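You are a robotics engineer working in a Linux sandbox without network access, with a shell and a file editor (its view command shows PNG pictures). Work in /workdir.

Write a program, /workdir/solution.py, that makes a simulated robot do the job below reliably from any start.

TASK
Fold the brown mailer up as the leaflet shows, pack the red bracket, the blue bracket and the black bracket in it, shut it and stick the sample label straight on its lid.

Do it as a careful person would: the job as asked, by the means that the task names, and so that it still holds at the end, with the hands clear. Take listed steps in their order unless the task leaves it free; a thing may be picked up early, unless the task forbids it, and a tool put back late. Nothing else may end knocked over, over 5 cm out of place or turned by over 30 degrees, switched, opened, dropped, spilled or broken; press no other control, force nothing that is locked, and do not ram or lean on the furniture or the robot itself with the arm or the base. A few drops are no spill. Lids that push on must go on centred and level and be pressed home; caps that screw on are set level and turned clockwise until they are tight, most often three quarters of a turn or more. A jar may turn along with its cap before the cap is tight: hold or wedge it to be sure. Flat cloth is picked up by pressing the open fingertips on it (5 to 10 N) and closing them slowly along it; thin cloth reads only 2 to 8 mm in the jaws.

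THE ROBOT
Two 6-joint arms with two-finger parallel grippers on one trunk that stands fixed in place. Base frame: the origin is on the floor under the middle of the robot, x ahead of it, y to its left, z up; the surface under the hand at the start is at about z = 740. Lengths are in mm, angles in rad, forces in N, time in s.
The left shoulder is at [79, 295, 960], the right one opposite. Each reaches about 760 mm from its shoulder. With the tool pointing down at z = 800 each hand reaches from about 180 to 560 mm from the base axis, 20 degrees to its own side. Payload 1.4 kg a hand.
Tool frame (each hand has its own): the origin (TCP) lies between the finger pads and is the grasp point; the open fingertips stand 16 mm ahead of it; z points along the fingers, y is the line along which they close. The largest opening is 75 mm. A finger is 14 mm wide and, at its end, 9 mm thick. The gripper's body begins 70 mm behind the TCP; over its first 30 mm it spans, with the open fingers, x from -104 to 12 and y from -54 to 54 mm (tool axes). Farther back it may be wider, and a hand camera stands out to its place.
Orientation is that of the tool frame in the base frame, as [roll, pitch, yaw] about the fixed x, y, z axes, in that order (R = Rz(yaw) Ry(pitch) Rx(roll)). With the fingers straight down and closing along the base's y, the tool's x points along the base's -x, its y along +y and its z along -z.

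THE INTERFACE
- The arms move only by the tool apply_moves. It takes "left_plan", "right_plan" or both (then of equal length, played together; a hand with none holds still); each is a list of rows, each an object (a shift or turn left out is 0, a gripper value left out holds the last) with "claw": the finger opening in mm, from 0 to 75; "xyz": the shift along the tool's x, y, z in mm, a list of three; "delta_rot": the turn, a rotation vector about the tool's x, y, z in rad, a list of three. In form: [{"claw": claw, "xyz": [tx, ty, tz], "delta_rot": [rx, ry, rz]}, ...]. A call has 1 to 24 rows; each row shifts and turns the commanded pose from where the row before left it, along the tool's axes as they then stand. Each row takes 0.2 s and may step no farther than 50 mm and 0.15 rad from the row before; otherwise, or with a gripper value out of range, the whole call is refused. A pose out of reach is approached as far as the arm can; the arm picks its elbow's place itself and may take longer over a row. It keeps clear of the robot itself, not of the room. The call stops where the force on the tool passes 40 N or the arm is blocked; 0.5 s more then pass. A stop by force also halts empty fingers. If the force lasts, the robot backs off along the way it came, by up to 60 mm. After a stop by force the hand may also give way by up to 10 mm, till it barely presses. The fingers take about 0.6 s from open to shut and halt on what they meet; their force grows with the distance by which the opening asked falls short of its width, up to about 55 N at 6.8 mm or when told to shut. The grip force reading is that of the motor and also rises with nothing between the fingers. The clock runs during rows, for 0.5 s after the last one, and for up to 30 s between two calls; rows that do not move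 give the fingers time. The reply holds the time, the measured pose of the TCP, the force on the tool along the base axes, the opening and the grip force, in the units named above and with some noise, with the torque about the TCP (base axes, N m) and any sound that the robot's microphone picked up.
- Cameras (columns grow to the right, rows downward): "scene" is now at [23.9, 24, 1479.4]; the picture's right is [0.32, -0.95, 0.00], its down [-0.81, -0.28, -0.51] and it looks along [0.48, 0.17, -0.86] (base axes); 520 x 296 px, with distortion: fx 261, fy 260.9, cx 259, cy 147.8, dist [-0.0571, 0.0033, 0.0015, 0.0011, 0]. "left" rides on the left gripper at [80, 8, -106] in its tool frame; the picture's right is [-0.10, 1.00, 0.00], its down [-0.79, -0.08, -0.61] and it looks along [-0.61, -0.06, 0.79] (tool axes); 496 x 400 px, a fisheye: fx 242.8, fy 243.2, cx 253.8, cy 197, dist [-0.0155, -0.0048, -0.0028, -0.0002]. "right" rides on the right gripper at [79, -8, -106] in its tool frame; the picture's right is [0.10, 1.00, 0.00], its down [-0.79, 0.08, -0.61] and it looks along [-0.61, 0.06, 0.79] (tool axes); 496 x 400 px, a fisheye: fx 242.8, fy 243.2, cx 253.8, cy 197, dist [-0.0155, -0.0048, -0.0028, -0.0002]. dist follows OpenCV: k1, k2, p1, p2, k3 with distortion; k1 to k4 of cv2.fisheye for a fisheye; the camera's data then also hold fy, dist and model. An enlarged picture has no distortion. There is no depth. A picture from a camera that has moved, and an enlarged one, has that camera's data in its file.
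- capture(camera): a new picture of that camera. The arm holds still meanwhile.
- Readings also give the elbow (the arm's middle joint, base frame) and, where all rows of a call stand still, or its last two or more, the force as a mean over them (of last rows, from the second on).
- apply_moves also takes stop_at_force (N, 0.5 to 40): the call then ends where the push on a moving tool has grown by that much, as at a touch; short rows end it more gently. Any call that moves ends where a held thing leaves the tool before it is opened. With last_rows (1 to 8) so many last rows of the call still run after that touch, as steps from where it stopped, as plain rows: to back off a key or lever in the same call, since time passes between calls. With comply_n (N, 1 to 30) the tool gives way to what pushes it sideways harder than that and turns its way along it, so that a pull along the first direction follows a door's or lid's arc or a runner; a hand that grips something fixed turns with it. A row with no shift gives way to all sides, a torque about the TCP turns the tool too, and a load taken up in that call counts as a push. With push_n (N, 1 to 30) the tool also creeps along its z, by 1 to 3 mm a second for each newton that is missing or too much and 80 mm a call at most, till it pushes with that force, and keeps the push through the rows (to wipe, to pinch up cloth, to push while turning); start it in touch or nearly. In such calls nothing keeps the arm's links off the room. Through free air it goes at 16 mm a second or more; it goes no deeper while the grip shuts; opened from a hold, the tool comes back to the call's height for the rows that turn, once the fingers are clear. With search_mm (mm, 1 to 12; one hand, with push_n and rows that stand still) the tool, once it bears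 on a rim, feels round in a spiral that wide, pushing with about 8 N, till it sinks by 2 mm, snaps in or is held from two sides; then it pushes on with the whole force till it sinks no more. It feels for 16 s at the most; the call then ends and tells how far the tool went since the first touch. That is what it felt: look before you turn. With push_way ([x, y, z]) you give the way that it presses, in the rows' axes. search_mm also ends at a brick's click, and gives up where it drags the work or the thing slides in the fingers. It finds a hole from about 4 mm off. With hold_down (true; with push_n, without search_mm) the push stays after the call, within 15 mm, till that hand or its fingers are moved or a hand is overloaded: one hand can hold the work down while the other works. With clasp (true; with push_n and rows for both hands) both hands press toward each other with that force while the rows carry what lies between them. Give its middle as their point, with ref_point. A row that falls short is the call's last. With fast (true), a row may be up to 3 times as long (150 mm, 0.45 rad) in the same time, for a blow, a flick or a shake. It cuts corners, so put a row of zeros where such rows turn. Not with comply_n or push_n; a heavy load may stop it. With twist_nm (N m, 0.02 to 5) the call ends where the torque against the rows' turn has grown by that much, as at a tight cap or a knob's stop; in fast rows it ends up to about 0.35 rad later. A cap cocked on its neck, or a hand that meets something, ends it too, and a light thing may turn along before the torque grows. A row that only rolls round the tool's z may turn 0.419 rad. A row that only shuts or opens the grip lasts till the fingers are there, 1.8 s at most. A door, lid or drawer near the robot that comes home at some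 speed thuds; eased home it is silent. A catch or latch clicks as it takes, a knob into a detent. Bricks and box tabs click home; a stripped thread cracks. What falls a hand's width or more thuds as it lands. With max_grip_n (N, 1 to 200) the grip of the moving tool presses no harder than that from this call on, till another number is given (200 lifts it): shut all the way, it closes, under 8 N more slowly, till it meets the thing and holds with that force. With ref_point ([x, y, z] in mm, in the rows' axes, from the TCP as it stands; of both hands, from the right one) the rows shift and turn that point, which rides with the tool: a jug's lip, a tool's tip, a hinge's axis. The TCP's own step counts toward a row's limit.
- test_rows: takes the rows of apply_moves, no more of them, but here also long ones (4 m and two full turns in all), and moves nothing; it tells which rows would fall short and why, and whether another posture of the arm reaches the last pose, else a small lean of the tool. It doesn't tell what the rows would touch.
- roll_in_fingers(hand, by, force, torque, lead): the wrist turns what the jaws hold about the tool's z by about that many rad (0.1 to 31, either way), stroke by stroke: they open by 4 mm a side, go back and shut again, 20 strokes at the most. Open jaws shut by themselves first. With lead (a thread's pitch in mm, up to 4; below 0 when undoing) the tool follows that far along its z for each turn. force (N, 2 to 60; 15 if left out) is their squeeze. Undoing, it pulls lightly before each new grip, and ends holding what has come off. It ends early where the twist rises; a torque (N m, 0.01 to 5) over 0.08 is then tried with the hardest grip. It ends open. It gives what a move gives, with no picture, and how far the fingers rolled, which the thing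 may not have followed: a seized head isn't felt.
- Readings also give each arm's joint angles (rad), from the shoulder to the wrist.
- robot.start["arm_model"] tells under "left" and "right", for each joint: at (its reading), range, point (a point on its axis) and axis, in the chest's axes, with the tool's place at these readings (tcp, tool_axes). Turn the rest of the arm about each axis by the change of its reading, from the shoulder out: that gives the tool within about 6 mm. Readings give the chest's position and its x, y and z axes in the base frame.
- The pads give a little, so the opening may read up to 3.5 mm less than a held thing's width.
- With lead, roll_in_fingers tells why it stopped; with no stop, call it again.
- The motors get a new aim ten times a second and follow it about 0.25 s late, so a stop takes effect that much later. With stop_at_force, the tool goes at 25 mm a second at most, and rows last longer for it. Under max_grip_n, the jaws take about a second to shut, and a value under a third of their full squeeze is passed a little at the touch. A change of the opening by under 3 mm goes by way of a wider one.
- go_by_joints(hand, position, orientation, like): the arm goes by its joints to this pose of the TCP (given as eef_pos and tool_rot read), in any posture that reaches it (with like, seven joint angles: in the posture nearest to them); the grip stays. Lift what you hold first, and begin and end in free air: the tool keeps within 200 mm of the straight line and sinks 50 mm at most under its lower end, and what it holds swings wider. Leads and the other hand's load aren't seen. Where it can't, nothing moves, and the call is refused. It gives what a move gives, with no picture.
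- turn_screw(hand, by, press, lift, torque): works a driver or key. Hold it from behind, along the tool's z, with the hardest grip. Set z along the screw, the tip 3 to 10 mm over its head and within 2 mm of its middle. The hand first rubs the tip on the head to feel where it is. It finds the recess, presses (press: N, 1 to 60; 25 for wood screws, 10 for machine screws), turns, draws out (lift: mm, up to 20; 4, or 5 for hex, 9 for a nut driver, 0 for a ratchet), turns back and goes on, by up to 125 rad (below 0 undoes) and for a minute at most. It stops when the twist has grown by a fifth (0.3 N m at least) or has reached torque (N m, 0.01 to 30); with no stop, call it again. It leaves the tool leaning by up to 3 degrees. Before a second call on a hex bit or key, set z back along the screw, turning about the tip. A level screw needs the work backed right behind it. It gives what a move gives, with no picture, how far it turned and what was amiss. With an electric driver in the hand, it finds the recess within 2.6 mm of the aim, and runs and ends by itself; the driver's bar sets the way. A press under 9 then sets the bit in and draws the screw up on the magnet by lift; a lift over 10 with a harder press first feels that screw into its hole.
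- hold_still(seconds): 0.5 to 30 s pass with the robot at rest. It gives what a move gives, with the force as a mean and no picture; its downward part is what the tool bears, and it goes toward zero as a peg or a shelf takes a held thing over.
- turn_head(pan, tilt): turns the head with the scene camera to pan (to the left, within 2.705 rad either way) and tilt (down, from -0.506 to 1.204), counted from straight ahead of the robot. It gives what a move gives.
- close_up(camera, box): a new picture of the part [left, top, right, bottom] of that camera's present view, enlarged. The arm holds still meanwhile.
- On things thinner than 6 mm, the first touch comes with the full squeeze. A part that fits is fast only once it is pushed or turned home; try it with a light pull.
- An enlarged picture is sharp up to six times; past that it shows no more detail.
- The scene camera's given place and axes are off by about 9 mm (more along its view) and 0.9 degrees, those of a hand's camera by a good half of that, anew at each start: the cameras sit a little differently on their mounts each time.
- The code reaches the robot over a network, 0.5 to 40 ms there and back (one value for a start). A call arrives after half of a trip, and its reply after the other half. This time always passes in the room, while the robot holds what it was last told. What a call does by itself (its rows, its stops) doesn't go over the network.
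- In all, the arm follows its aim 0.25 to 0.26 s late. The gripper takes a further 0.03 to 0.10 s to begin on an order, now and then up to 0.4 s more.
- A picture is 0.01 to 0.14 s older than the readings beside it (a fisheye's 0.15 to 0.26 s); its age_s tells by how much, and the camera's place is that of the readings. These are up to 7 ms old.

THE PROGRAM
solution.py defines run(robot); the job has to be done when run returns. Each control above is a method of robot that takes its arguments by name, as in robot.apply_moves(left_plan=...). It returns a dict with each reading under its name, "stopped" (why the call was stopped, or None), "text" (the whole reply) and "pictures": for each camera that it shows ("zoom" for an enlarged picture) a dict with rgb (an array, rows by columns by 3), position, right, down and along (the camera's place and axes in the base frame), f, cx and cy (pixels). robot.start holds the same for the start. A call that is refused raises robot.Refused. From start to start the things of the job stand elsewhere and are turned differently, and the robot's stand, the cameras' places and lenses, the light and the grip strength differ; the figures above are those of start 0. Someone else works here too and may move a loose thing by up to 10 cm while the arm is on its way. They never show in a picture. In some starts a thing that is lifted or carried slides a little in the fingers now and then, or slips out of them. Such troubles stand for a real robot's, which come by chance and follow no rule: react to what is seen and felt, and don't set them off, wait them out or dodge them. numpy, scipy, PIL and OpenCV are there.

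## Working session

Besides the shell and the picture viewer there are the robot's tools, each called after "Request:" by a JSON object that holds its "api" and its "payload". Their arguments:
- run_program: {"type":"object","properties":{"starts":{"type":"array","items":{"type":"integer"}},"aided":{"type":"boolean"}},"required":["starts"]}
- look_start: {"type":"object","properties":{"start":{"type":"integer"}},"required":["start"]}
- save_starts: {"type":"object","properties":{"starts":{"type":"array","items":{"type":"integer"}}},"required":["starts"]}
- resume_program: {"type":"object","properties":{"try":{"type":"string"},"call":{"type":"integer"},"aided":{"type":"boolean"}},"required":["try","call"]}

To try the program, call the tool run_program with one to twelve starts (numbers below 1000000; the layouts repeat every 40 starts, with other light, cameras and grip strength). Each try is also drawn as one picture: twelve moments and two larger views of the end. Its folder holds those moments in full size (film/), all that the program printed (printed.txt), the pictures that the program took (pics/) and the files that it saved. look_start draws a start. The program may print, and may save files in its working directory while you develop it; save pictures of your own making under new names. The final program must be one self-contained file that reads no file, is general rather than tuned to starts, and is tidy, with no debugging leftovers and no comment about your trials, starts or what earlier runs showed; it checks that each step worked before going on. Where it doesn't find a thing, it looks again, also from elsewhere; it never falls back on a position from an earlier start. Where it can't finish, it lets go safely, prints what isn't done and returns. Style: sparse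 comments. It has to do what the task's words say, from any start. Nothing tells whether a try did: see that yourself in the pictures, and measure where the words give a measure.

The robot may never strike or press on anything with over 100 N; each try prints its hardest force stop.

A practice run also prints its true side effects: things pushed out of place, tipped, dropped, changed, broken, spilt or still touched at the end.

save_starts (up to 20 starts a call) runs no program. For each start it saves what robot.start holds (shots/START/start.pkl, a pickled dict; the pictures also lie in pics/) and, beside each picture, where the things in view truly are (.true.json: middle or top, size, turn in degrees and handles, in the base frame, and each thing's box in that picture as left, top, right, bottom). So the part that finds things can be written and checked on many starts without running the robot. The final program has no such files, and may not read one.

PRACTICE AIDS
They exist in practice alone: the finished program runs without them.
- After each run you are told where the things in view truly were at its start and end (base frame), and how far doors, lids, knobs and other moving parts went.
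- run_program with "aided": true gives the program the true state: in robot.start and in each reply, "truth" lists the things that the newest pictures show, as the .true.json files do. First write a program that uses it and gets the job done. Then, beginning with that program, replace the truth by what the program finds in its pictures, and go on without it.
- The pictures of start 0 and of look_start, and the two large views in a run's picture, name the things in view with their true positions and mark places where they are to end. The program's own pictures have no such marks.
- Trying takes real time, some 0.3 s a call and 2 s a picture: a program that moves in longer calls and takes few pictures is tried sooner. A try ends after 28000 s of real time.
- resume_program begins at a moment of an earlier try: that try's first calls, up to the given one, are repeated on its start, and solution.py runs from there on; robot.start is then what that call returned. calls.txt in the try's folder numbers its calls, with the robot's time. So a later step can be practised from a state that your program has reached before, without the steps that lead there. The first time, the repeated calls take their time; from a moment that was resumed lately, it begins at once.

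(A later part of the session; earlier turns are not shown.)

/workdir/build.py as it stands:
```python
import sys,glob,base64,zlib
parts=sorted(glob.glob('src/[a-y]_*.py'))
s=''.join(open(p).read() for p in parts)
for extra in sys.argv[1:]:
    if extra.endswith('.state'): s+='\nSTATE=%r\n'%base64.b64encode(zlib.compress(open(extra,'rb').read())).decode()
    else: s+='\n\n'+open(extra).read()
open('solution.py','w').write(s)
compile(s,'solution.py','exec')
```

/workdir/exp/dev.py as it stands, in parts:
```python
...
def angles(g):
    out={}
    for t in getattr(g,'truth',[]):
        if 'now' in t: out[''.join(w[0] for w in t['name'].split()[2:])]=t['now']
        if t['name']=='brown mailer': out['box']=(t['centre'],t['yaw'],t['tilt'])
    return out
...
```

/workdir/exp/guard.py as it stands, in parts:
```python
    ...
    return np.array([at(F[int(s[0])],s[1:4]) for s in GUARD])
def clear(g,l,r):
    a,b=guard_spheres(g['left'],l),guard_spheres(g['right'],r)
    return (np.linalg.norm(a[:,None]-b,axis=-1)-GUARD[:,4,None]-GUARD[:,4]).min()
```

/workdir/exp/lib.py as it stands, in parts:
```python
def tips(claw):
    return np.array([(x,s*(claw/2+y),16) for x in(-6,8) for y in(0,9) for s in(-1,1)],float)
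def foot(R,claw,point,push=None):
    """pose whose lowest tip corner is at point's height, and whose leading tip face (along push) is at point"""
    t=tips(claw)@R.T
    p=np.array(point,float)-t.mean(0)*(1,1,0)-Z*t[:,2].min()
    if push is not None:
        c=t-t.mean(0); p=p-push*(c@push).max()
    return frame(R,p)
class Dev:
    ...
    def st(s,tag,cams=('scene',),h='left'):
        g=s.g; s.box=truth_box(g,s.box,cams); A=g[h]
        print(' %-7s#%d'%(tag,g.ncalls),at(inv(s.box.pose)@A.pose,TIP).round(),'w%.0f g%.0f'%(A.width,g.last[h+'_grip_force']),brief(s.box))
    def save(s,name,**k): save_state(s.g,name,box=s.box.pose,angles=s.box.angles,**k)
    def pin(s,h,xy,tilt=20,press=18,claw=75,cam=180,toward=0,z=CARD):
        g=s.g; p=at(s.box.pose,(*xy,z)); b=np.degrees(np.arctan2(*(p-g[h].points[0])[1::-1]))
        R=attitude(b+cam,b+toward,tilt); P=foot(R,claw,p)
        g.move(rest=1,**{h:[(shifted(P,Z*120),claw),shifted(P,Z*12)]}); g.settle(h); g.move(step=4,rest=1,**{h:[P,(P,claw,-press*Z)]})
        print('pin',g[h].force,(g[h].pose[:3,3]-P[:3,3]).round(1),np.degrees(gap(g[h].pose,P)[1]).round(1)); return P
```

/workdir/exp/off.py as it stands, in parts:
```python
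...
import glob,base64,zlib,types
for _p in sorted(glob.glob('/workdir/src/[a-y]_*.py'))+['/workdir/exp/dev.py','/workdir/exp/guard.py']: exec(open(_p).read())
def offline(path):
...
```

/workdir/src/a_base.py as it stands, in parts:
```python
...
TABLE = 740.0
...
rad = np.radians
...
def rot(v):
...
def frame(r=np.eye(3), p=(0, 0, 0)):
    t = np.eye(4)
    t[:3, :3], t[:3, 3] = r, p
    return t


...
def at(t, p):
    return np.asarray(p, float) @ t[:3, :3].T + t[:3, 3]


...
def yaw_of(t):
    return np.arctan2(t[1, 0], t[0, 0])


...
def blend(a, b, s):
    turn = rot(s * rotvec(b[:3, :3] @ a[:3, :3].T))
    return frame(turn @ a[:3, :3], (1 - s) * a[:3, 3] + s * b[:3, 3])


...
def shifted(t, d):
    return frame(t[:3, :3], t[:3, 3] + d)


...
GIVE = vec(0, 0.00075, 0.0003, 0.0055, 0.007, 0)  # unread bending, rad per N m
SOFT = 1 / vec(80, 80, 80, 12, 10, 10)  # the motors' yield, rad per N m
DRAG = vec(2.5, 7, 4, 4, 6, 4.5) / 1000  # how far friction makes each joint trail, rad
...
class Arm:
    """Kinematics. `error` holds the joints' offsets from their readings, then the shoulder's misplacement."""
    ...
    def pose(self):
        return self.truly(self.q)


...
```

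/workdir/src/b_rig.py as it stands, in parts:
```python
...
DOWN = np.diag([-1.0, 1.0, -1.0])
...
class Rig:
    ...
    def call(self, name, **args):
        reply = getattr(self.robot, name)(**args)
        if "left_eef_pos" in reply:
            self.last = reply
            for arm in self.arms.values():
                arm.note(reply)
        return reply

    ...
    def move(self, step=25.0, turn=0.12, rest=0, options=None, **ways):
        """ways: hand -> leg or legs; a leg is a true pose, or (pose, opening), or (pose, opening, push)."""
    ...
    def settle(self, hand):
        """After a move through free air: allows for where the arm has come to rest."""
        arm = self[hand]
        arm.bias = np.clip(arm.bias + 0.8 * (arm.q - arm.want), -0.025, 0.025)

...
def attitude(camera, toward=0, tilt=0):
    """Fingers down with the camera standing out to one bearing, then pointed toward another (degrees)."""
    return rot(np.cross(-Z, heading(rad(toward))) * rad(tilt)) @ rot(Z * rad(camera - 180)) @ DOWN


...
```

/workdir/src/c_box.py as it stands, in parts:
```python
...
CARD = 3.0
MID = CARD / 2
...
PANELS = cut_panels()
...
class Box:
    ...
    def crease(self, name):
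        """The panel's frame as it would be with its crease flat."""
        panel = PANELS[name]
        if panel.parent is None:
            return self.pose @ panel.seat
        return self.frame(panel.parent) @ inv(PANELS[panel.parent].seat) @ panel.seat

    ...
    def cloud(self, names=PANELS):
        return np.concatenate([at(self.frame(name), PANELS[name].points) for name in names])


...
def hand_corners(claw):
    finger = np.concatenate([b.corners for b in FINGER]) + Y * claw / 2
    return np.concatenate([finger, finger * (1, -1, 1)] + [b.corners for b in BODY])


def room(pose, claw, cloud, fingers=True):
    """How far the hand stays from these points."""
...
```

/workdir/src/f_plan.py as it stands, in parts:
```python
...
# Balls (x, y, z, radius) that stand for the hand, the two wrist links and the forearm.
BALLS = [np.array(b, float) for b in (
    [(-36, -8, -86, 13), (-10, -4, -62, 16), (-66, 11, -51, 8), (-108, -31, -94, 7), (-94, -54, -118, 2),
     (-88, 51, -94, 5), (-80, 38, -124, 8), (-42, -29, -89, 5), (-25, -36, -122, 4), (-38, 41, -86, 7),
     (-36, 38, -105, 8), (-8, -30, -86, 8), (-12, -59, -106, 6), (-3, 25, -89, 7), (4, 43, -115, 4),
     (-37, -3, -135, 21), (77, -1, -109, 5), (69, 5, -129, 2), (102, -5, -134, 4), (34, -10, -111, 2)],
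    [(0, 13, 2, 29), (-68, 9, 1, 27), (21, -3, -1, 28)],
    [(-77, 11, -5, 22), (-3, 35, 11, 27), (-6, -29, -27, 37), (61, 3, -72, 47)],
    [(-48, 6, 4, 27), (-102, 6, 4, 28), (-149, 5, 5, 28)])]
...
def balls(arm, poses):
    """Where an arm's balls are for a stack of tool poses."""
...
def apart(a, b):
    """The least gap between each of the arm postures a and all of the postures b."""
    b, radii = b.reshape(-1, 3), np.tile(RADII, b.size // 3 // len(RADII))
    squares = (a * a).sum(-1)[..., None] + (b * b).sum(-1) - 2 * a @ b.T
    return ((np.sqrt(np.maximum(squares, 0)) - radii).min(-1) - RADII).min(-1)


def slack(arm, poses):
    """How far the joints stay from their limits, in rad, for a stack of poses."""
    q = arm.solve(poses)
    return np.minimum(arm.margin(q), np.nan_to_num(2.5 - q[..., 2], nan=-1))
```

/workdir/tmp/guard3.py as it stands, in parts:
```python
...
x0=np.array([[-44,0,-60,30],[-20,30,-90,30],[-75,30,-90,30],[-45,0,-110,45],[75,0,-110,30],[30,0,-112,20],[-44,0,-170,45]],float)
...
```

```bash
cd /workdir; cat tmp/guard.py tmp/guard4.py exp/e8.py
```

```text
import pickle,re,sys,collections
exec(open('src/a_base.py').read())
out,Ld,Rd=pickle.load(open('runs/014_start6/guard.pkl','rb'))
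L=Arm.__new__(Arm);L.__dict__.update(Ld);R=Arm.__new__(Arm);R.__dict__.update(Rd)
print(collections.Counter(re.sub(r'[\d.]+ mm and [\d.]+ rad','',o[4]) for o in out).most_common(12))
D=[]
for claw,a,b,pr,t in out:
    m=re.match(r'left hand would fall short: row 2 \(row 2: the arm would meet the other arm; short by ([\d.]+) mm and ([\d.]+) rad',t)
    if m and 'right hand' not in t and float(m[2])<0.02:
        p=blend(b,a,float(m[1])/340)
        ql,qr=L.ik(p,L.zero),R.ik(pr,R.zero)
        D.append((claw,p,pr,ql,qr,float(m[1])))
print(len(D)); print(np.percentile([np.linalg.norm(d[1][:3,3]-d[2][:3,3]) for d in D],[0,5,10,25,50,75,100]))
print(sorted(set(round(d[5]) for d in D))[:60])
pickle.dump(D,open('tmp/guardD.pkl','wb'))
src=open('tmp/guard3.py').read().split('x0=np.array')[0]
exec(src)
# link frames: add J4 and J5 link spheres by local frames
def lf(A,p):
    q=A.ik(p,A.zero); l=A.links(q)
    p3,p4,p2=at(l[3],A.points[3]),at(l[4],A.points[4]),at(l[2],A.points[2])
    a3=l[3][:3,:3]@A.axes[3]; a4=l[4][:3,:3]@A.axes[4]; z=p[:3,2]
    F5=frame(np.c_[a4,np.cross(z,a4),z],at(p,(-44,0,-166)))
    F4=frame(np.c_[a4,a3,np.cross(a4,a3)],p3)
    d=unit(p3-p2); F3=frame(np.c_[d,a3,np.cross(d,a3)],p3)
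    return [p,F5,F4,F3]
FL=np.array([lf(L,t) for t in TL]);FR=np.array([lf(R,t) for t in TR])
init=[(0,[-44,0,-75,30]),(0,[-10,0,-50,15]),(0,[-70,0,-50,15])]+[(0,[x,y,z,22]) for x in(-92,-45,0) for y in(-42,42) for z in(-85,-110)]+[(0,[-44,0,-125,42]),(0,[85,0,-112,25]),(0,[85,18,-125,20]),(0,[85,-18,-125,20]),(0,[45,0,-112,15])]
init+=[(1,[0,0,0,42]),(1,[-25,0,0,35]),(1,[25,0,0,35]),(2,[0,0,0,42]),(2,[0,25,0,35]),(2,[0,-25,0,35])]
init.append((2,list(at(inv(FL[0,2]),PL[0,4]))+[40]))
init+=[(3,[-s,0,0,35]) for s in (50,100,150)]
li=np.array([i for i,_ in init]); x0=np.array([v for _,v in init],float); x=x0.copy()
rng=np.random.default_rng(0)
grp=np.cumsum(on)%5; test=grp==0 if len(sys.argv)>1 else np.zeros(len(on),bool)
RL,OL,RR,OR=FL[:,li][...,:3,:3],FL[:,li][...,:3,3],FR[:,li][...,:3,:3],FR[:,li][...,:3,3]
m=v=0
for it in range(700):
    T=max(0.7,6*(1-it/500))
    a=np.einsum('nkij,kj->nki',RL,x[:,:3])+OL; b=np.einsum('nkij,kj->nki',RR,x[:,:3])+OR
    n=np.sqrt(np.maximum((a**2).sum(-1)[:,:,None]+(b**2).sum(-1)[:,None]-2*a@b.transpose(0,2,1),1e-3))
    D=n-x[:,3,None]-x[:,3]; d=D.min((1,2))
    w=np.exp(-(D-d[:,None,None])/T); w/=w.sum((1,2),keepdims=True)
    e=np.clip(np.where(on,d,np.minimum(d,0)),-4,4)*~test
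    W=w*e[:,None,None]; Wn=W/n
    ga=a*Wn.sum(2)[...,None]-Wn@b; gb=b*Wn.sum(1)[...,None]-Wn.transpose(0,2,1)@a
    g=np.c_[np.einsum('nkij,nki->kj',RL,ga)+np.einsum('nkij,nki->kj',RR,gb),-W.sum((0,1))-W.sum((0,2))]+(x-x0)*0.06
    m=.9*m+.1*g; v=.99*v+.01*g*g
    x-=0.5*(1-it/750)*m/(np.sqrt(v/(1-.99**(it+1)))+1); x[:,3]=np.maximum(x[:,3],2)
print(np.c_[li,x]); print(np.percentile(d[on&~test],[0,2,10,25,50,75,90,98,100]))
if test.any(): print(np.percentile(d[on&test],[0,2,10,25,50,75,90,98,100]))
np.save('tmp/guardx.npy',np.c_[li,x])
import re,time
def rows_to(here,poses):
    out=[]
    for p in poses:
        s=inv(here)@p; out.append({'xyz':s[:3,3].tolist(),'delta_rot':rotvec(s[:3,:3]).tolist()}); here=p
    return out
def run(robot):
    g,e=load_state(robot)
    L,R=g['left'],g['right']
    rng=np.random.default_rng(0)
    for a in (L,R): a.error[:]=0
    out=[]; t0=time.time()
    for claw in (0,75):
      g.grip(left=claw,right=claw)
      n=0
      while n<(700 if claw==0 else 200):
        c=vec(rng.uniform(300,470),rng.uniform(-80,140),rng.uniform(780,830))
        def att(side):
            b=np.degrees(np.arctan2(c[1]-side*300,c[0]-60))
            return attitude(b+180+rng.uniform(-105,105),(-90*side+rng.uniform(-110,110)),rng.uniform(0,50))
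        Rl,Rr=att(1),att(-1)
        d=heading(rad(90+rng.uniform(-70,70)))+Z*rng.uniform(-.2,.3); d=unit(d)
        pr=frame(Rr,c); a=frame(Rl,c+d*300); b=frame(Rl,c-d*40)
        if min(L.margin(L.ik(p,L.zero)) for p in (a,b,blend(a,b,.5)))<0.05 or R.margin(R.ik(pr,R.zero))<0.05: continue
        n+=1
        try: r=robot.test_rows(left_plan=rows_to(L.command,[a,b]),right_plan=rows_to(R.command,[pr,pr]))
        except robot.Refused as ex: out.append((claw,a,b,pr,'REF '+str(ex))); continue
        out.append((claw,a,b,pr,r['text']))
    pickle.dump((out,L.__dict__,R.__dict__),open('guard.pkl','wb')); print(time.time()-t0)
```

```bash
cd /workdir; sed -n '1,/x0=np.array/p' tmp/guard3.py; cat > tmp/guard5.py <<'EOF'
exec(open('/workdir/exp/off.py').read())
import sys
out,Ld,Rd=pickle.load(open('runs/014_start6/guard.pkl','rb'))
L=Arm.__new__(Arm);L.__dict__.update(Ld);R=Arm.__new__(Arm);R.__dict__.update(Rd)
D=pickle.load(open('tmp/guardD.pkl','rb'))
TL=[];TR=[];on=[]
import re
for claw,a,b,pr,t in out:
    m=re.match(r'left hand would fall short: row 2 \(row 2: the arm would meet the other arm; short by ([\d.]+) mm and ([\d.]+) rad',t)
    if m and 'right hand' not in t and float(m[2])<0.02:
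        s=float(m[1])
        for k in (0,12,30,60):
            if s+k<340: TL.append(blend(b,a,(s+k)/340)); TR.append(pr); on.append(k==0)
TL,TR,on=np.array(TL),np.array(TR),np.array(on); print(on.sum())
def frames(A,P):
    global BALLS
    BALLS=[np.array([[0,0,0,0],[1,0,0,0],[0,1,0,0],[0,0,1,0.]])]*4
    b=balls(A,P).reshape(-1,4,4,3); return (b[:,:,1:]-b[:,:,:1]).transpose(0,1,3,2),b[:,:,0]
(RL,OL),(RR,OR)=frames(L,TL),frames(R,TR)
ok=np.isfinite(RL).all((1,2,3))&np.isfinite(RR).all((1,2,3)); RL,OL,RR,OR,on=RL[ok],OL[ok],RR[ok],OR[ok],on[ok]
init=[(0,[-15,0,-65,20]),(0,[-70,0,-65,20])]+[(0,[x,y,-100,18]) for x in(-88,-45,-5) for y in(-40,40)]+[(0,[-44,0,-130,35]),(0,[90,0,-120,18]),(0,[45,0,-112,10])]
init+=[(1,[-30,0,0,32]),(1,[30,0,0,32]),(2,[0,-20,0,32]),(2,[0,20,0,32]),(2,[40,0,40,30]),(2,[-40,0,40,20])]
init+=[(3,[-s,0,0,30]) for s in (55,120)]
li=np.array([i for i,_ in init]); x0=np.array([v for _,v in init],float); x=x0.copy()
RL,OL,RR,OR=RL[:,li],OL[:,li],RR[:,li],OR[:,li]
m=v=0
for it in range(900):
    T=max(0.7,6*(1-it/600))
    a=np.einsum('nkij,kj->nki',RL,x[:,:3])+OL; b=np.einsum('nkij,kj->nki',RR,x[:,:3])+OR
    n=np.sqrt(np.maximum((a**2).sum(-1)[:,:,None]+(b**2).sum(-1)[:,None]-2*a@b.transpose(0,2,1),1e-3))
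    D=n-x[:,3,None]-x[:,3]; d=D.min((1,2))
    w=np.exp(-(D-d[:,None,None])/T); w/=w.sum((1,2),keepdims=True)
    e=np.clip(np.where(on,d,np.minimum(d,0)),-4,4)
    W=w*e[:,None,None]; Wn=W/n
    ga=a*Wn.sum(2)[...,None]-Wn@b; gb=b*Wn.sum(1)[...,None]-Wn.transpose(0,2,1)@a
    g=np.c_[np.einsum('nkij,nki->kj',RL,ga)+np.einsum('nkij,nki->kj',RR,gb),-W.sum((0,1))-W.sum((0,2))]+(x-x0)*0.08
    m=.9*m+.1*g; v=.99*v+.01*g*g
    x-=0.5*(1-it/950)*m/(np.sqrt(v/(1-.99**(it+1)))+1); x[:,3]=np.maximum(x[:,3],2)
for k in range(4): print([tuple(int(round(c)) for c in r) for r in x[li==k]])
print(np.percentile(d[on],[0,2,10,25,50,75,90,98,100]))
EOF
python3 tmp/guard5.py
```

```text
import pickle,re,sys
exec(open('src/a_base.py').read())
np.set_printoptions(suppress=True,precision=1,linewidth=200)
out,Ld,Rd=pickle.load(open('runs/014_start6/guard.pkl','rb'))
L=Arm.__new__(Arm);L.__dict__.update(Ld);R=Arm.__new__(Arm);R.__dict__.update(Rd)
S=[]
def frames(A,p):
    q=A.ik(p,A.zero); l=A.links(q); return p,np.array([at(k,c) for k,c in zip(l,A.points)])
for claw,a,b,pr,t in out:
    if claw: continue
    m=re.match(r'left hand would fall short: row 2 \(row 2: the arm would meet the other arm; short by ([\d.]+) mm and ([\d.]+) rad',t)
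    fr=frames(R,pr)
    if m and 'right hand' not in t and float(m[2])<0.02:
        s=float(m[1])
        S.append((frames(L,blend(b,a,(s-0.7)/340)),fr,1))
        for e in (25,60):
            if s+e<340: S.append((frames(L,blend(b,a,(s+e)/340)),fr,0))
    elif t.startswith('every'):
        for s in (0,30,60,90): S.append((frames(L,blend(b,a,s/340)),fr,0))
TL=np.array([s[0][0] for s in S]);PL=np.array([s[0][1] for s in S]);TR=np.array([s[1][0] for s in S]);PR=np.array([s[1][1] for s in S]);on=np.array([s[2] for s in S])>0
print(len(S),on.sum(), at(inv(TL[0]),PL[0]))
x0=np.array([[-44,0,-60,30],[-20,30,-90,30],[-75,30,-90,30],[-45,0,-110,45],[75,0,-110,30],[30,0,-112,20],[-44,0,-170,45]],float)
591
[(-6, -3, -77, 19), (-66, 6, -68, 11), (-98, -35, -100, 8), (-101, 33, -97, 3), (-50, -32, -97, 8), (-44, 39, -99, 9), (-18, -54, -113, 6), (-12, 31, -97, 8), (-44, 4, -146, 34), (91, 0, -124, 8), (39, 2, -124, 2)]
[(-2, -1, 2, 38), (66, -1, -9, 39)]
[(0, -28, 13, 35), (2, 31, 12, 33), (68, 1, 83, 37), (-29, -1, 37, 9)]
[(-53, 1, -1, 32), (-121, -1, 2, 29)]
[-10.13  -5.43  -3.13  -1.58  -0.1    1.84   4.54  12.76  24.41]
```

```bash
cd /workdir; python3 - <<'EOF'
s=open('src/f_plan.py').read()
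a=s.index('BALLS = '); b=s.index('RADII')
s=s[:a]+'''BALLS = [np.array(b, float) for b in (
    [(-6, -3, -77, 19), (-66, 6, -68, 11), (-98, -35, -100, 8), (-100, 35, -98, 6), (-50, -35, -97, 9),
     (-44, 39, -99, 9), (-18, -54, -113, 6), (-12, 35, -97, 8), (-44, 4, -146, 34), (91, 0, -124, 10), (39, 2, -124, 4)],
    [(-2, 0, 2, 38), (66, 0, -9, 39)],
    [(0, -28, 13, 35), (2, 31, 12, 33), (68, 0, 83, 37), (-29, 0, 37, 9)],
    [(-53, 0, 0, 32), (-121, 0, 0, 29)])]
'''+s[b:]
open('src/f_plan.py','w').write(s)
open('exp/guard.py','w').write('''def clear(g,l,r):
    return float(apart(balls(g['left'],l[None]),balls(g['right'],r[None]))[0])
''')
EOF
cat > exp/e24.py <<'EOF'
def run(robot):
    d=Dev(robot); g=d.g; A=g['left']
    d.pin('right',(20,20),42,claw=60,press=18,cam=210,toward=30); d.st('pinned')
    for F,cam,back in((4,0,0),(6,0,0),(8,0,0),(10,0,0)):
        H=d.box.crease('front')@frame(p=(0,-25,0)); out=np.degrees(yaw_of(H)); L=57.7
        R=attitude(out+cam,out+90,25); push=-H[:3,0]
        P=lambda x,z: foot(R,0,at(H,(x,0,z-MID)),push)
        print(F,cam,back,clear(g,P(40,20),g['right'].pose))
        g.move(left=[(P(L+10,60),0),P(L+10,10)],rest=1); g.settle('left'); g.move(step=4,left=(P(L+6,-2),0,-2*Z),rest=1)
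        g.move(step=3,left=(P(L-1,-2),0,F*push-Z),rest=1); d.st('push',['left']); print(A.force@H[:3,:3])
        for x,z in((L-2,6),(L-3,14),(L-5,22)):
            g.move(step=3,left=(P(x,z),0,F*push),rest=1); d.st('%d,%d'%(x,z),['left']); print(A.force@H[:3,:3])
            if d.box.angles['front']<2: break
        else: break
        g.move(left=P(L,40))
    d.save('front')
EOF
python3 build.py exp/dev.py runs/008_start6/cal.state exp/guard.py exp/lib.py exp/e24.py
```

```text
(no output)
```

Request:
{"api": "resume_program", "payload": {"try": "008_start6", "call": 60, "aided": true}}

```text
start 6: the program ran to its end; ended at 100 s after 36 calls; force stops 0; side effects: sample box is still touched; sample box front is still touched; picture: runs/048_start6/film.png
truly, at the start (base frame, mm): brown mailer middle [451.0, 53.0, 741.0], turned -86.0 degrees; red bracket middle [473.0, -246.0, 758.0], turned -1.0 degrees; brown mailer inside top [455.0, 53.0, 743.0], turned -86.0 degrees; blue bracket middle [364.0, -201.0, 758.0], turned 106.0 degrees; black bracket middle [401.0, -269.0, 758.0], turned -48.0 degrees; sample label middle [614.0, -165.0, 815.0], turned -74.0 degrees; brown mailer front wall middle [367.0, 46.0, 741.0], turned to 0.0 degrees (shut 90.0, open 0.0); brown mailer right front ear middle [376.0, -68.0, 741.0], turned to -0.0 degrees (shut 90.0, open 0.0); brown mailer right inner wall middle [466.0, -134.0, 741.0], turned to 0.0 degrees (shut 90.0, open 0.0); brown mailer left front ear middle [359.0, 161.0, 741.0], turned to -0.0 degrees (shut 90.0, open 0.0); pallet bracket middle [420.0, -373.0, 762.0], turned -93.0 degrees; brown mailer right wall top middle [463.0, -102.0, 741.0], turned to 0.0 degrees (shut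 90.0, open 0.0); brown mailer right outer wall middle [461.0, -70.0, 741.0], turned to -0.0 degrees (shut 90.0, open 0.0); pallet bracket middle [420.0, -427.0, 762.0], turned -90.0 degrees; brown mailer left outer wall middle [442.0, 175.0, 741.0], turned to -0.0 degrees (shut 90.0, open 0.0); pallet bracket middle [520.0, -373.0, 762.0], turned -88.0 degrees
truly, at the end (base frame, mm): brown mailer middle [458.0, 53.0, 741.0], turned -87.0 degrees; red bracket middle [473.0, -246.0, 758.0], turned -1.0 degrees; brown mailer inside top [462.0, 53.0, 743.0], turned -87.0 degrees; blue bracket middle [364.0, -201.0, 758.0], turned 106.0 degrees; black bracket middle [401.0, -269.0, 758.0], turned -48.0 degrees; sample label middle [614.0, -165.0, 815.0], turned -74.0 degrees; brown mailer front wall middle [374.0, 49.0, 749.0], turned to 15.8 degrees (shut 90.0, open 0.0); brown mailer back wall middle [543.0, 57.0, 742.0], turned to 0.1 degrees (shut 90.0, open 0.0); brown mailer left front ear middle [370.0, 164.0, 749.0], turned to 0.0 degrees (shut 90.0, open 0.0); brown mailer right outer wall middle [463.0, -69.0, 742.0], turned to 0.4 degrees (shut 90.0, open 0.0); brown mailer right back ear middle [547.0, -58.0, 742.0], turned to 0.0 degrees (shut 90.0, open 0.0); brown mailer right wall top middle [465.0, -102.0, 742.0], turned to -0.0 degrees (shut 90.0, open 0.0); brown mailer right front ear middle [380.0, -65.0, 749.0], turned to 0.0 degrees (shut 90.0, open 0.0); brown mailer left outer wall middle [452.0, 176.0, 742.0], turned to 0.2 degrees (shut 90.0, open 0.0); brown mailer right inner wall middle [466.0, -133.0, 742.0], turned to -0.0 degrees (shut 90.0, open 0.0); brown mailer lid middle [627.0, 61.0, 742.0], turned to -0.1 degrees (shut 90.0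, open 0.0)
truly, parts that move: brown mailer front wall turns from 90 (shut) to 0 (open) degrees: 0 at the start, 0 to 15.8 on the way, 15.8 at the end; brown mailer right front ear turns from 90 (shut) to 0 (open) degrees: -0 at the start, -0 to -0 on the way, 0 at the end; brown mailer right inner wall turns from 90 (shut) to 0 (open) degrees: 0 at the start, 0 to 0 on the way, -0 at the end; brown mailer left front ear turns from 90 (shut) to 0 (open) degrees: -0 at the start, -0 to -0 on the way, 0 at the end; brown mailer right wall top turns from 90 (shut) to 0 (open) degrees: 0 at the start, 0 to 0 on the way, -0 at the end; brown mailer right outer wall turns from 90 (shut) to 0 (open) degrees: -0 at the start, -0 to 0.5 on the way, 0.4 at the end; brown mailer left outer wall turns from 90 (shut) to 0 (open) degrees: -0 at the start, -0 to 0.2 on the way, 0.2 at the end; brown mailer left inner wall turns from 90 (shut) to 0 (open) degrees: 0 at the start, 0 to 0 on the way, 0 at the end
pin [-2.6 -0.6 18.5] [-5.2 -4.4 -6.1] 2.0
 pinned #64 [-334. -158.  256.] w75 g0 (454 54 -86 t0) 
4 0 0 37.140567877782566
 push   #68 [ -27. -119.    4.] w0 g42 (455 54 -86 t0) 
[ 6.39 -1.7   2.7 ]
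 55,6   #70 [ -27. -118.    9.] w0 g43 (455 54 -86 t0) front=4
[ 2.69  1.1  -1.9 ]
 54,14  #72 [ -27. -118.   14.] w0 g42 (455 54 -86 t0) front=9
[ 3.14  0.46 -1.9 ]
 52,22  #74 [-22. -94.  34.] w0 g42 (455 54 -86 t0) 
[0.35 0.67 0.2 ]
6 0 0 36.98832736309226
 push   #79 [ -28. -119.    3.] w0 g42 (456 54 -86 t0) 
[ 8.33 -2.55  4.  ]
 55,6   #81 [ -27. -117.    9.] w0 g41 (456 54 -86 t0) front=4
[ 7.45 -0.87 -0.9 ]
 54,14  #83 [ -27. -117.   14.] w0 g42 (456 54 -86 t0) front=9
[ 4.52  0.05 -4.  ]
 52,22  #85 [-21. -92.  31.] w0 g41 (456 54 -86 t0) 
[ 0.71  0.15 -1.6 ]
8 0 0 37.54267218767323
 push   #90 [ -27. -118.    4.] w0 g41 (458 54 -86 t0) 
[14.3  -4.41  2.4 ]
 55,6   #92 [ -26. -117.    9.] w0 g42 (458 54 -87 t0) front=4
[ 6.47 -0.6  -2.7 ]
 54,14  #94 [ -27. -116.   16.] w0 g41 (459 54 -87 t0) front=11
[ 6.95  0.37 -4.2 ]
 52,22  #96 [ -27. -114.   21.] w0 g42 (460 54 -87 t0) front=16
[ 5.2 -0.2 -3.8]
STATE front call 96
```

```bash
cd /workdir; cat > exp/e26.py <<'EOF'
def run(robot):
    d=Dev(robot); g=d.g; A=g['left']
    H=d.box.crease('front')@frame(p=(0,-25,0)); out=np.degrees(yaw_of(H)); L=57.7
    R=attitude(out,out+90,25); push=-H[:3,0]
    P=lambda x,z: foot(R,0,at(H,(x,0,z-MID)),push)
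    for x,z,f,fz in((48,28,8,0),(38,36,7,0),(25,42,6,0),(10,44,6,0),(-5,42,6,0),(-18,38,5,2),(-28,30,4,5),(-35,20,2,8)):
        print(round(clear(g,P(x,z),g['right'].pose)),end='')
        g.move(step=3,left=(P(x,z),0,f*push-Z*fz),rest=3); F=A.force@H[:3,:3]; d.st('%d,%d'%(x,z),['left']); print('      ',F)
    for k in range(3): g.call('hold_still',seconds=3); print(A.force@H[:3,:3])
    d.st('held',['left'])
    g.move(left=[P(-35,40),P(0,80),P(0,120)]); d.st('free',['left','scene']); d.save('front')
EOF
python3 build.py exp/dev.py runs/048_start6/front.state exp/guard.py exp/lib.py exp/e26.py
```

```text
(no output)
```

Request:
{"api": "resume_program", "payload": {"try": "048_start6", "call": 96, "aided": true}}

```text
start 6: the program ran to its end; ended at 130 s after 23 calls; force stops 0; side effects: sample box is still touched; picture: runs/049_start6/film.png
truly, at the start (base frame, mm): brown mailer middle [451.0, 53.0, 741.0], turned -86.0 degrees; red bracket middle [473.0, -246.0, 758.0], turned -1.0 degrees; brown mailer inside top [455.0, 53.0, 743.0], turned -86.0 degrees; blue bracket middle [364.0, -201.0, 758.0], turned 106.0 degrees; black bracket middle [401.0, -269.0, 758.0], turned -48.0 degrees; sample label middle [614.0, -165.0, 815.0], turned -74.0 degrees; brown mailer front wall middle [367.0, 46.0, 741.0], turned to 0.0 degrees (shut 90.0, open 0.0); brown mailer right front ear middle [376.0, -68.0, 741.0], turned to -0.0 degrees (shut 90.0, open 0.0); brown mailer right inner wall middle [466.0, -134.0, 741.0], turned to 0.0 degrees (shut 90.0, open 0.0); brown mailer left front ear middle [359.0, 161.0, 741.0], turned to -0.0 degrees (shut 90.0, open 0.0); pallet bracket middle [420.0, -373.0, 762.0], turned -93.0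 degrees; brown mailer right wall top middle [463.0, -102.0, 741.0], turned to 0.0 degrees (shut 90.0, open 0.0); brown mailer right outer wall middle [461.0, -70.0, 741.0], turned to -0.0 degrees (shut 90.0, open 0.0); pallet bracket middle [420.0, -427.0, 762.0], turned -90.0 degrees; brown mailer left outer wall middle [442.0, 175.0, 741.0], turned to -0.0 degrees (shut 90.0, open 0.0); pallet bracket middle [520.0, -373.0, 762.0], turned -88.0 degrees
truly, at the end (base frame, mm): brown mailer middle [458.0, 53.0, 741.0], turned -87.0 degrees; red bracket middle [473.0, -246.0, 758.0], turned -1.0 degrees; brown mailer inside top [462.0, 53.0, 743.0], turned -87.0 degrees; blue bracket middle [364.0, -201.0, 758.0], turned 106.0 degrees; black bracket middle [401.0, -269.0, 758.0], turned -48.0 degrees; sample label middle [614.0, -165.0, 815.0], turned -74.0 degrees; brown mailer back wall middle [543.0, 57.0, 742.0], turned to 0.1 degrees (shut 90.0, open 0.0); brown mailer right outer wall middle [463.0, -69.0, 742.0], turned to 0.3 degrees (shut 90.0, open 0.0); brown mailer front wall middle [373.0, 49.0, 742.0], turned to 0.0 degrees (shut 90.0, open 0.0); brown mailer right back ear middle [547.0, -58.0, 742.0], turned to 0.0 degrees (shut 90.0, open 0.0); brown mailer right wall top middle [465.0, -102.0, 742.0], turned to -0.0 degrees (shut 90.0, open 0.0); brown mailer right front ear middle [379.0, -65.0, 742.0], turned to 0.0 degrees (shut 90.0, open 0.0); brown mailer left outer wall middle [452.0, 175.0, 742.0], turned to 0.2 degrees (shut 90.0, open 0.0); brown mailer right inner wall middle [466.0, -133.0, 742.0], turned to -0.0 degrees (shut 90.0, open 0.0); brown mailer lid middle [627.0, 61.0, 742.0], turned to -0.1 degrees (shut 90.0, open 0.0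); brown mailer left front ear middle [368.0, 164.0, 742.0], turned to 0.0 degrees (shut 90.0, open 0.0)
truly, parts that move: brown mailer front wall turns from 90 (shut) to 0 (open) degrees: 0 at the start, 0 to 10.5 on the way, 0 at the end; brown mailer right front ear turns from 90 (shut) to 0 (open) degrees: -0 at the start, -0 to -0 on the way, 0 at the end; brown mailer right inner wall turns from 90 (shut) to 0 (open) degrees: 0 at the start, 0 to 0 on the way, -0 at the end; brown mailer left front ear turns from 90 (shut) to 0 (open) degrees: -0 at the start, -0 to -0 on the way, 0 at the end; brown mailer right wall top turns from 90 (shut) to 0 (open) degrees: 0 at the start, 0 to 0 on the way, -0 at the end; brown mailer right outer wall turns from 90 (shut) to 0 (open) degrees: -0 at the start, -0 to 0.4 on the way, 0.3 at the end; brown mailer left outer wall turns from 90 (shut) to 0 (open) degrees: -0 at the start, -0 to 0.2 on the way, 0.2 at the end; brown mailer left inner wall turns from 90 (shut) to 0 (open) degrees: 0 at the start, 0 to 0 on the way, 0 at the end
35 48,28  #98 [-25. -88.  33.] w0 g42 (460 54 -87 t0) 
       [ 8.49 -0.4  -0.4 ]
38 38,36  #100 [-22. -58.  47.] w0 g42 (460 54 -87 t0) 
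       [ 1.16 -0.77 -1.7 ]
37 25,42  #102 [-25. -48.  52.] w0 g42 (460 54 -87 t0) 
       [ 2.71 -1.56  0.2 ]
34 10,44  #104 [-25. -33.  54.] w0 g42 (460 54 -87 t0) 
       [ 1.99 -0.22  0.4 ]
35 -5,42  #106 [-23. -16.  54.] w0 g42 (460 54 -87 t0) 
       [ 2.33 -1.24 -0.1 ]
35 -18,38 #108 [-27. -10.  43.] w0 g42 (460 54 -87 t0) 
       [-0.4   0.02 -0.8 ]
30 -28,30 #110 [-33. -11.  27.] w0 g41 (460 54 -87 t0) 
       [ 3.04 -1.08  2.5 ]
27 -35,20 #112 [-39. -19.   6.] w0 g42 (460 54 -87 t0) 
       [ 3.16 -0.69  1.6 ]
[ 2.25 -0.84  1.7 ]
[ 1.71 -1.5   2.7 ]
[ 2.43 -1.25  2.1 ]
 held   #116 [-39. -19.   6.] w0 g41 (460 54 -87 t0) 
 free   #119 [-27. -59. 124.] w0 g41 (460 54 -87 t0) 
STATE front call 119
```

```bash
cd /workdir
cat >> exp/lib.py <<'EOF'
def turns(v):
    return Rotation.from_rotvec(v.reshape(-1,3)).as_matrix().reshape(v.shape[:-1]+(3,3))
def attitudes(camera,toward,tilt):
    camera,toward,tilt=rad(np.broadcast_arrays(camera,toward,tilt))
    return turns(np.stack([np.sin(toward),-np.cos(toward),0*toward],-1)*tilt[...,None])@turns((camera-np.pi)[...,None]*Z)@DOWN
def feet(R,claw,points):
    t=tips(claw)@R.swapaxes(-1,-2); p=points-t.mean(-2)*(1,1,0)-Z*t[...,2].min(-1)[...,None]
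    T=np.zeros(p.shape[:-1]+(4,4)); T[...,:3,:3]=R; T[...,:3,3]=p; T[...,3,3]=1; return T
def best_pin(g,h,box,states,work,spots,claw=50):
    A=g[h]; W=g['left' if h=='right' else 'right']
    a,t,up,k=[v.ravel() for v in np.meshgrid(np.arange(0,360,15),[0,12,22,32,42],[0,180],np.arange(len(spots)))]
    P=box.pose@feet(attitudes(a+up,a,t),claw,np.c_[spots,np.full(len(spots),CARD)][k])
    hc=hand_corners(claw)[np.r_[12:24,36:len(hand_corners(0))]]; hc=hc[hc[:,2]<-10]
    floor=(P[:,2,:3]@hc.T).min(1)+P[:,2,3]-TABLE
    ok=(slack(A,P)>0.08)&(floor>8); P,a,t,up,k=P[ok],a[ok],t[ok],up[ok],k[ok]
    c=apart(balls(A,P),balls(W,np.array(work)))
    raised=[b.cloud([n for n in PANELS if at(b.frame(n),PANELS[n].outline)[:,2].max()>TABLE+6] or ['tuck']) for b in states]; cloud=np.concatenate(raised)
    for i in np.argsort(-(np.minimum(c,40)-t*0.1-k*0.3))[:400]:
        if room(P[i],claw,cloud)>6: print('pin',spots[k[i]],'toward',a[i],'tilt',t[i],'cam',up[i],'clear %.0f'%c[i]); return P[i]
    print('NO PIN')
def press(g,h,P,claw=50,force=18):
    g.move(rest=1,**{h:[(shifted(P,Z*150),claw),shifted(P,Z*12)]}); g.settle(h); g.move(step=4,rest=1,**{h:[P,(P,claw,-force*Z)]})
EOF
cat > exp/e24.py <<'EOF'
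def run(robot):
    d=Dev(robot); g=d.g; A=g['left']
    def setup():
        H=d.box.crease('front')@frame(p=(0,-25,0)); out=np.degrees(yaw_of(H))
        R=attitude(out-90,out+90,25); push=-H[:3,0]
        return H,push,lambda x,z: foot(R,75,at(H,(x-37.5,0,z-MID)))
    L=57.7; H,push,P=setup()
    Pn=best_pin(g,'right',d.box,[d.box],[P(L,0),P(20,40)],[(20,25),(35,25),(50,25)])
    press(g,'right',Pn); d.st('pinned')
    for F in (4,6,8):
        H,push,P=setup()
        g.move(left=[(P(L+8,60),75),P(L+8,10)],rest=1); g.settle('left'); g.move(step=4,left=(P(L+6,-2),75,-2*Z),rest=1)
        g.move(step=3,left=(P(L-1,-2),75,F*push-Z),rest=1); d.st('push',['left']); print(A.force@H[:3,:3])
        for x,z in((L-3,14),(L-6,24),(L-14,34)):
            g.move(step=3,left=(P(x,z),75,F*push+Z),rest=1); d.st('%d,%d'%(x,z),['left']); print(A.force@H[:3,:3])
            if d.box.angles['front']<z/2: break
        else: break
        g.move(left=P(L,40))
    d.save('front')
EOF
python3 build.py exp/dev.py runs/008_start6/cal.state exp/guard.py exp/lib.py exp/e24.py
```

```text
(no output)
```

Request:
{"api": "resume_program", "payload": {"try": "008_start6", "call": 60, "aided": true}}

```text
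start 6: the program ran to its end; ended at 95 s after 25 calls; force stops 0; side effects: sample box is still touched; picture: runs/050_start6/film.png
truly, at the start (base frame, mm): brown mailer middle [451.0, 53.0, 741.0], turned -86.0 degrees; red bracket middle [473.0, -246.0, 758.0], turned -1.0 degrees; brown mailer inside top [455.0, 53.0, 743.0], turned -86.0 degrees; blue bracket middle [364.0, -201.0, 758.0], turned 106.0 degrees; black bracket middle [401.0, -269.0, 758.0], turned -48.0 degrees; sample label middle [614.0, -165.0, 815.0], turned -74.0 degrees; brown mailer front wall middle [367.0, 46.0, 741.0], turned to 0.0 degrees (shut 90.0, open 0.0); brown mailer right front ear middle [376.0, -68.0, 741.0], turned to -0.0 degrees (shut 90.0, open 0.0); brown mailer right inner wall middle [466.0, -134.0, 741.0], turned to 0.0 degrees (shut 90.0, open 0.0); brown mailer left front ear middle [359.0, 161.0, 741.0], turned to -0.0 degrees (shut 90.0, open 0.0); pallet bracket middle [420.0, -373.0, 762.0], turned -93.0 degrees; brown mailer right wall top middle [463.0, -102.0, 741.0], turned to 0.0 degrees (shut 90.0, open 0.0); brown mailer right outer wall middle [461.0, -70.0, 741.0], turned to -0.0 degrees (shut 90.0, open 0.0); pallet bracket middle [420.0, -427.0, 762.0], turned -90.0 degrees; brown mailer left outer wall middle [442.0, 175.0, 741.0], turned to -0.0 degrees (shut 90.0, open 0.0); pallet bracket middle [520.0, -373.0, 762.0], turned -88.0 degrees
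truly, at the end (base frame, mm): brown mailer middle [455.0, 51.0, 741.0], turned -86.0 degrees; red bracket middle [473.0, -246.0, 758.0], turned -1.0 degrees; brown mailer inside top [459.0, 51.0, 743.0], turned -86.0 degrees; blue bracket middle [364.0, -201.0, 758.0], turned 106.0 degrees; black bracket middle [401.0, -269.0, 758.0], turned -48.0 degrees; brown mailer front wall middle [370.0, 46.0, 742.0], turned to 0.1 degrees (shut 90.0, open 0.0); brown mailer right outer wall middle [463.0, -71.0, 742.0], turned to 0.7 degrees (shut 90.0, open 0.0); brown mailer right back ear middle [547.0, -58.0, 742.0], turned to 0.1 degrees (shut 90.0, open 0.0); brown mailer back wall middle [541.0, 56.0, 742.0], turned to 0.2 degrees (shut 90.0, open 0.0); brown mailer left front ear middle [364.0, 160.0, 742.0], turned to 0.0 degrees (shut 90.0, open 0.0); brown mailer right wall top middle [465.0, -104.0, 742.0], turned to -0.0 degrees (shut 90.0, open 0.0); brown mailer right front ear middle [379.0, -69.0, 742.0], turned to 0.1 degrees (shut 90.0, open 0.0); brown mailer right inner wall middle [467.0, -135.0, 743.0], turned to -0.0 degrees (shut 90.0, open 0.0); brown mailer left outer wall middle [448.0, 173.0, 742.0], turned to 0.4 degrees (shut 90.0, open 0.0); brown mailer right lid wing middle [632.0, -41.0, 742.0], turned to 0.0 degrees (shut 90.0, open 0.0); brown mailer left wall top middle [446.0, 206.0, 742.0], turned to -0.1 degrees (shut 90.0, open 0.0)
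truly, parts that move: brown mailer front wall turns from 90 (shut) to 0 (open) degrees: 0 at the start, 0 to 0.1 on the way, 0.1 at the end; brown mailer right front ear turns from 90 (shut) to 0 (open) degrees: -0 at the start, -0 to 0.1 on the way, 0.1 at the end; brown mailer right inner wall turns from 90 (shut) to 0 (open) degrees: 0 at the start, 0 to 0 on the way, -0 at the end; brown mailer left front ear turns from 90 (shut) to 0 (open) degrees: -0 at the start, -0 to -0 on the way, 0 at the end; brown mailer right wall top turns from 90 (shut) to 0 (open) degrees: 0 at the start, 0 to 0 on the way, -0 at the end; brown mailer right outer wall turns from 90 (shut) to 0 (open) degrees: -0 at the start, -0 to 0.7 on the way, 0.7 at the end; brown mailer left outer wall turns from 90 (shut) to 0 (open) degrees: -0 at the start, -0 to 0.4 on the way, 0.4 at the end; brown mailer left inner wall turns from 90 (shut) to 0 (open) degrees: 0 at the start, 0 to 0 on the way, 0 at the end
pin (50, 25) toward 195 tilt 42 cam 180 clear 39
 pinned #64 [-334. -157.  256.] w75 g0 (453 54 -86 t0) 
 push   #68 [-25. -64.   7.] w75 g0 (454 54 -86 t0) 
[ 5.01 -2.69  5.1 ]
 54,14  #70 [-28. -55.  15.] w75 g0 (454 54 -86 t0) 
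[-0.38 -0.97 -3.4 ]
 push   #75 [-27. -73.   5.] w75 g0 (454 54 -86 t0) 
[11.69 -1.9   5.4 ]
 54,14  #77 [-24. -35.  30.] w75 g0 (455 54 -86 t0) 
[ 2.61 -1.3  -0.8 ]
 push   #82 [-23. -23.  14.] w75 g0 (457 52 -86 t0) 
[ 1.5  -0.02  1.4 ]
 54,14  #84 [-18. -14.  35.] w75 g0 (457 52 -86 t0) 
[ 0.75  0.64 -1.2 ]
STATE front call 85
```

```bash
cd /workdir; python3 - <<'EOF'
s=open('exp/e24.py').read()
s=s.replace("R=attitude(out-90,out+90,25); push","R=rot(H[:3,1]*rad(6))@attitude(out-90,out+90,20); push")
open('exp/e24.py','w').write(s)
EOF
python3 build.py exp/dev.py runs/008_start6/cal.state exp/guard.py exp/lib.py exp/e24.py
```

```text
(no output)
```

Request:
{"api": "resume_program", "payload": {"try": "008_start6", "call": 60, "aided": true}}

```text
start 6: the program ran to its end; ended at 95 s after 25 calls; force stops 0; side effects: sample box is still touched; sample box back is still touched; sample box right side is still touched; picture: runs/051_start6/film.png
truly, at the start (base frame, mm): brown mailer middle [451.0, 53.0, 741.0], turned -86.0 degrees; red bracket middle [473.0, -246.0, 758.0], turned -1.0 degrees; brown mailer inside top [455.0, 53.0, 743.0], turned -86.0 degrees; blue bracket middle [364.0, -201.0, 758.0], turned 106.0 degrees; black bracket middle [401.0, -269.0, 758.0], turned -48.0 degrees; sample label middle [614.0, -165.0, 815.0], turned -74.0 degrees; brown mailer front wall middle [367.0, 46.0, 741.0], turned to 0.0 degrees (shut 90.0, open 0.0); brown mailer right front ear middle [376.0, -68.0, 741.0], turned to -0.0 degrees (shut 90.0, open 0.0); brown mailer right inner wall middle [466.0, -134.0, 741.0], turned to 0.0 degrees (shut 90.0, open 0.0); brown mailer left front ear middle [359.0, 161.0, 741.0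], turned to -0.0 degrees (shut 90.0, open 0.0); pallet bracket middle [420.0, -373.0, 762.0], turned -93.0 degrees; brown mailer right wall top middle [463.0, -102.0, 741.0], turned to 0.0 degrees (shut 90.0, open 0.0); brown mailer right outer wall middle [461.0, -70.0, 741.0], turned to -0.0 degrees (shut 90.0, open 0.0); pallet bracket middle [420.0, -427.0, 762.0], turned -90.0 degrees; brown mailer left outer wall middle [442.0, 175.0, 741.0], turned to -0.0 degrees (shut 90.0, open 0.0); pallet bracket middle [520.0, -373.0, 762.0], turned -88.0 degrees
truly, at the end (base frame, mm): brown mailer middle [458.0, 55.0, 741.0], turned -89.0 degrees; red bracket middle [473.0, -246.0, 758.0], turned -1.0 degrees; brown mailer inside top [462.0, 56.0, 743.0], turned -89.0 degrees; blue bracket middle [364.0, -201.0, 758.0], turned 106.0 degrees; black bracket middle [401.0, -269.0, 758.0], turned -48.0 degrees; sample label middle [614.0, -165.0, 815.0], turned -74.0 degrees; brown mailer front wall middle [373.0, 54.0, 742.0], turned to -0.0 degrees (shut 90.0, open 0.0); brown mailer right outer wall middle [461.0, -67.0, 742.0], turned to 0.1 degrees (shut 90.0, open 0.0); brown mailer right back ear middle [545.0, -57.0, 742.0], turned to 0.1 degrees (shut 90.0, open 0.0); brown mailer back wall middle [544.0, 57.0, 741.0], turned to 0.0 degrees (shut 90.0, open 0.0); brown mailer right wall top middle [462.0, -99.0, 742.0], turned to -0.0 degrees (shut 90.0, open 0.0); brown mailer left front ear middle [371.0, 168.0, 742.0], turned to 0.0 degrees (shut 90.0, open 0.0); brown mailer right front ear middle [377.0, -61.0, 742.0], turned to 0.1 degrees (shut 90.0, open 0.0); brown mailer right inner wall middle [462.0, -131.0, 742.0], turned to -0.0 degrees (shut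 90.0, open 0.0); brown mailer left outer wall middle [455.0, 178.0, 742.0], turned to 0.0 degrees (shut 90.0, open 0.0); brown mailer right lid wing middle [631.0, -44.0, 742.0], turned to 0.1 degrees (shut 90.0, open 0.0)
truly, parts that move: brown mailer front wall turns from 90 (shut) to 0 (open) degrees: 0 at the start, 0 to 0.5 on the way, -0 at the end; brown mailer right front ear turns from 90 (shut) to 0 (open) degrees: -0 at the start, -0 to 0.1 on the way, 0.1 at the end; brown mailer right inner wall turns from 90 (shut) to 0 (open) degrees: 0 at the start, 0 to 0 on the way, -0 at the end; brown mailer left front ear turns from 90 (shut) to 0 (open) degrees: -0 at the start, -0 to -0 on the way, 0 at the end; brown mailer right wall top turns from 90 (shut) to 0 (open) degrees: 0 at the start, 0 to 0 on the way, -0 at the end; brown mailer right outer wall turns from 90 (shut) to 0 (open) degrees: -0 at the start, -0 to 0.1 on the way, 0.1 at the end; brown mailer left outer wall turns from 90 (shut) to 0 (open) degrees: -0 at the start, -0 to -0 on the way, 0 at the end; brown mailer left inner wall turns from 90 (shut) to 0 (open) degrees: 0 at the start, 0 to 0 on the way, 0 at the end
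pin (50, 25) toward 195 tilt 32 cam 0 clear 34
 pinned #64 [-334. -158.  256.] w75 g0 (454 54 -86 t0) 
 push   #68 [-27. -75.   6.] w75 g0 (454 54 -86 t0) 
[ 6.4 -1.6  0.7]
 54,14  #70 [-18. -49.  36.] w75 g0 (455 54 -86 t0) 
[-1.66  1.83 -0.9 ]
 push   #75 [-26. -74.   7.] w75 g0 (457 55 -87 t0) 
[ 7.71 -1.5   2.1 ]
 54,14  #77 [ -9. -34.  44.] w75 g0 (458 56 -88 t0) 
[-0.76  1.86 -1.1 ]
 push   #82 [-18. -22.  29.] w75 g0 (460 56 -89 t0) 
[ 2.35 -1.2   0.7 ]
 54,14  #84 [-18. -23.  45.] w75 g0 (460 56 -89 t0) 
[-2.71  2.22 -1.4 ]
STATE front call 85
```

```bash
cd /workdir; sed -i 's/vec(80, 80, 80, 12, 10, 10)/vec(80, 80, 80, 10.5, 10, 10)/' src/a_base.py; python3 - <<'EOF'
s=open('exp/e24.py').read()
s=s.replace("75,-2*Z)","75,-4*Z)").replace("F*push-Z)","(F+1)*push-5*Z)").replace("attitude(out-90,out+90,20)","attitude(out-90,out+90,12)")
s=s.replace("for x,z in((L-3,14)","for x,z in((L-2,6),(L-3,14)").replace("F*push+Z)","F*push+Z*(z>10))")
open('exp/e24.py','w').write(s)
EOF
python3 build.py exp/dev.py runs/008_start6/cal.state exp/guard.py exp/lib.py exp/e24.py
```

```text
(no output)
```

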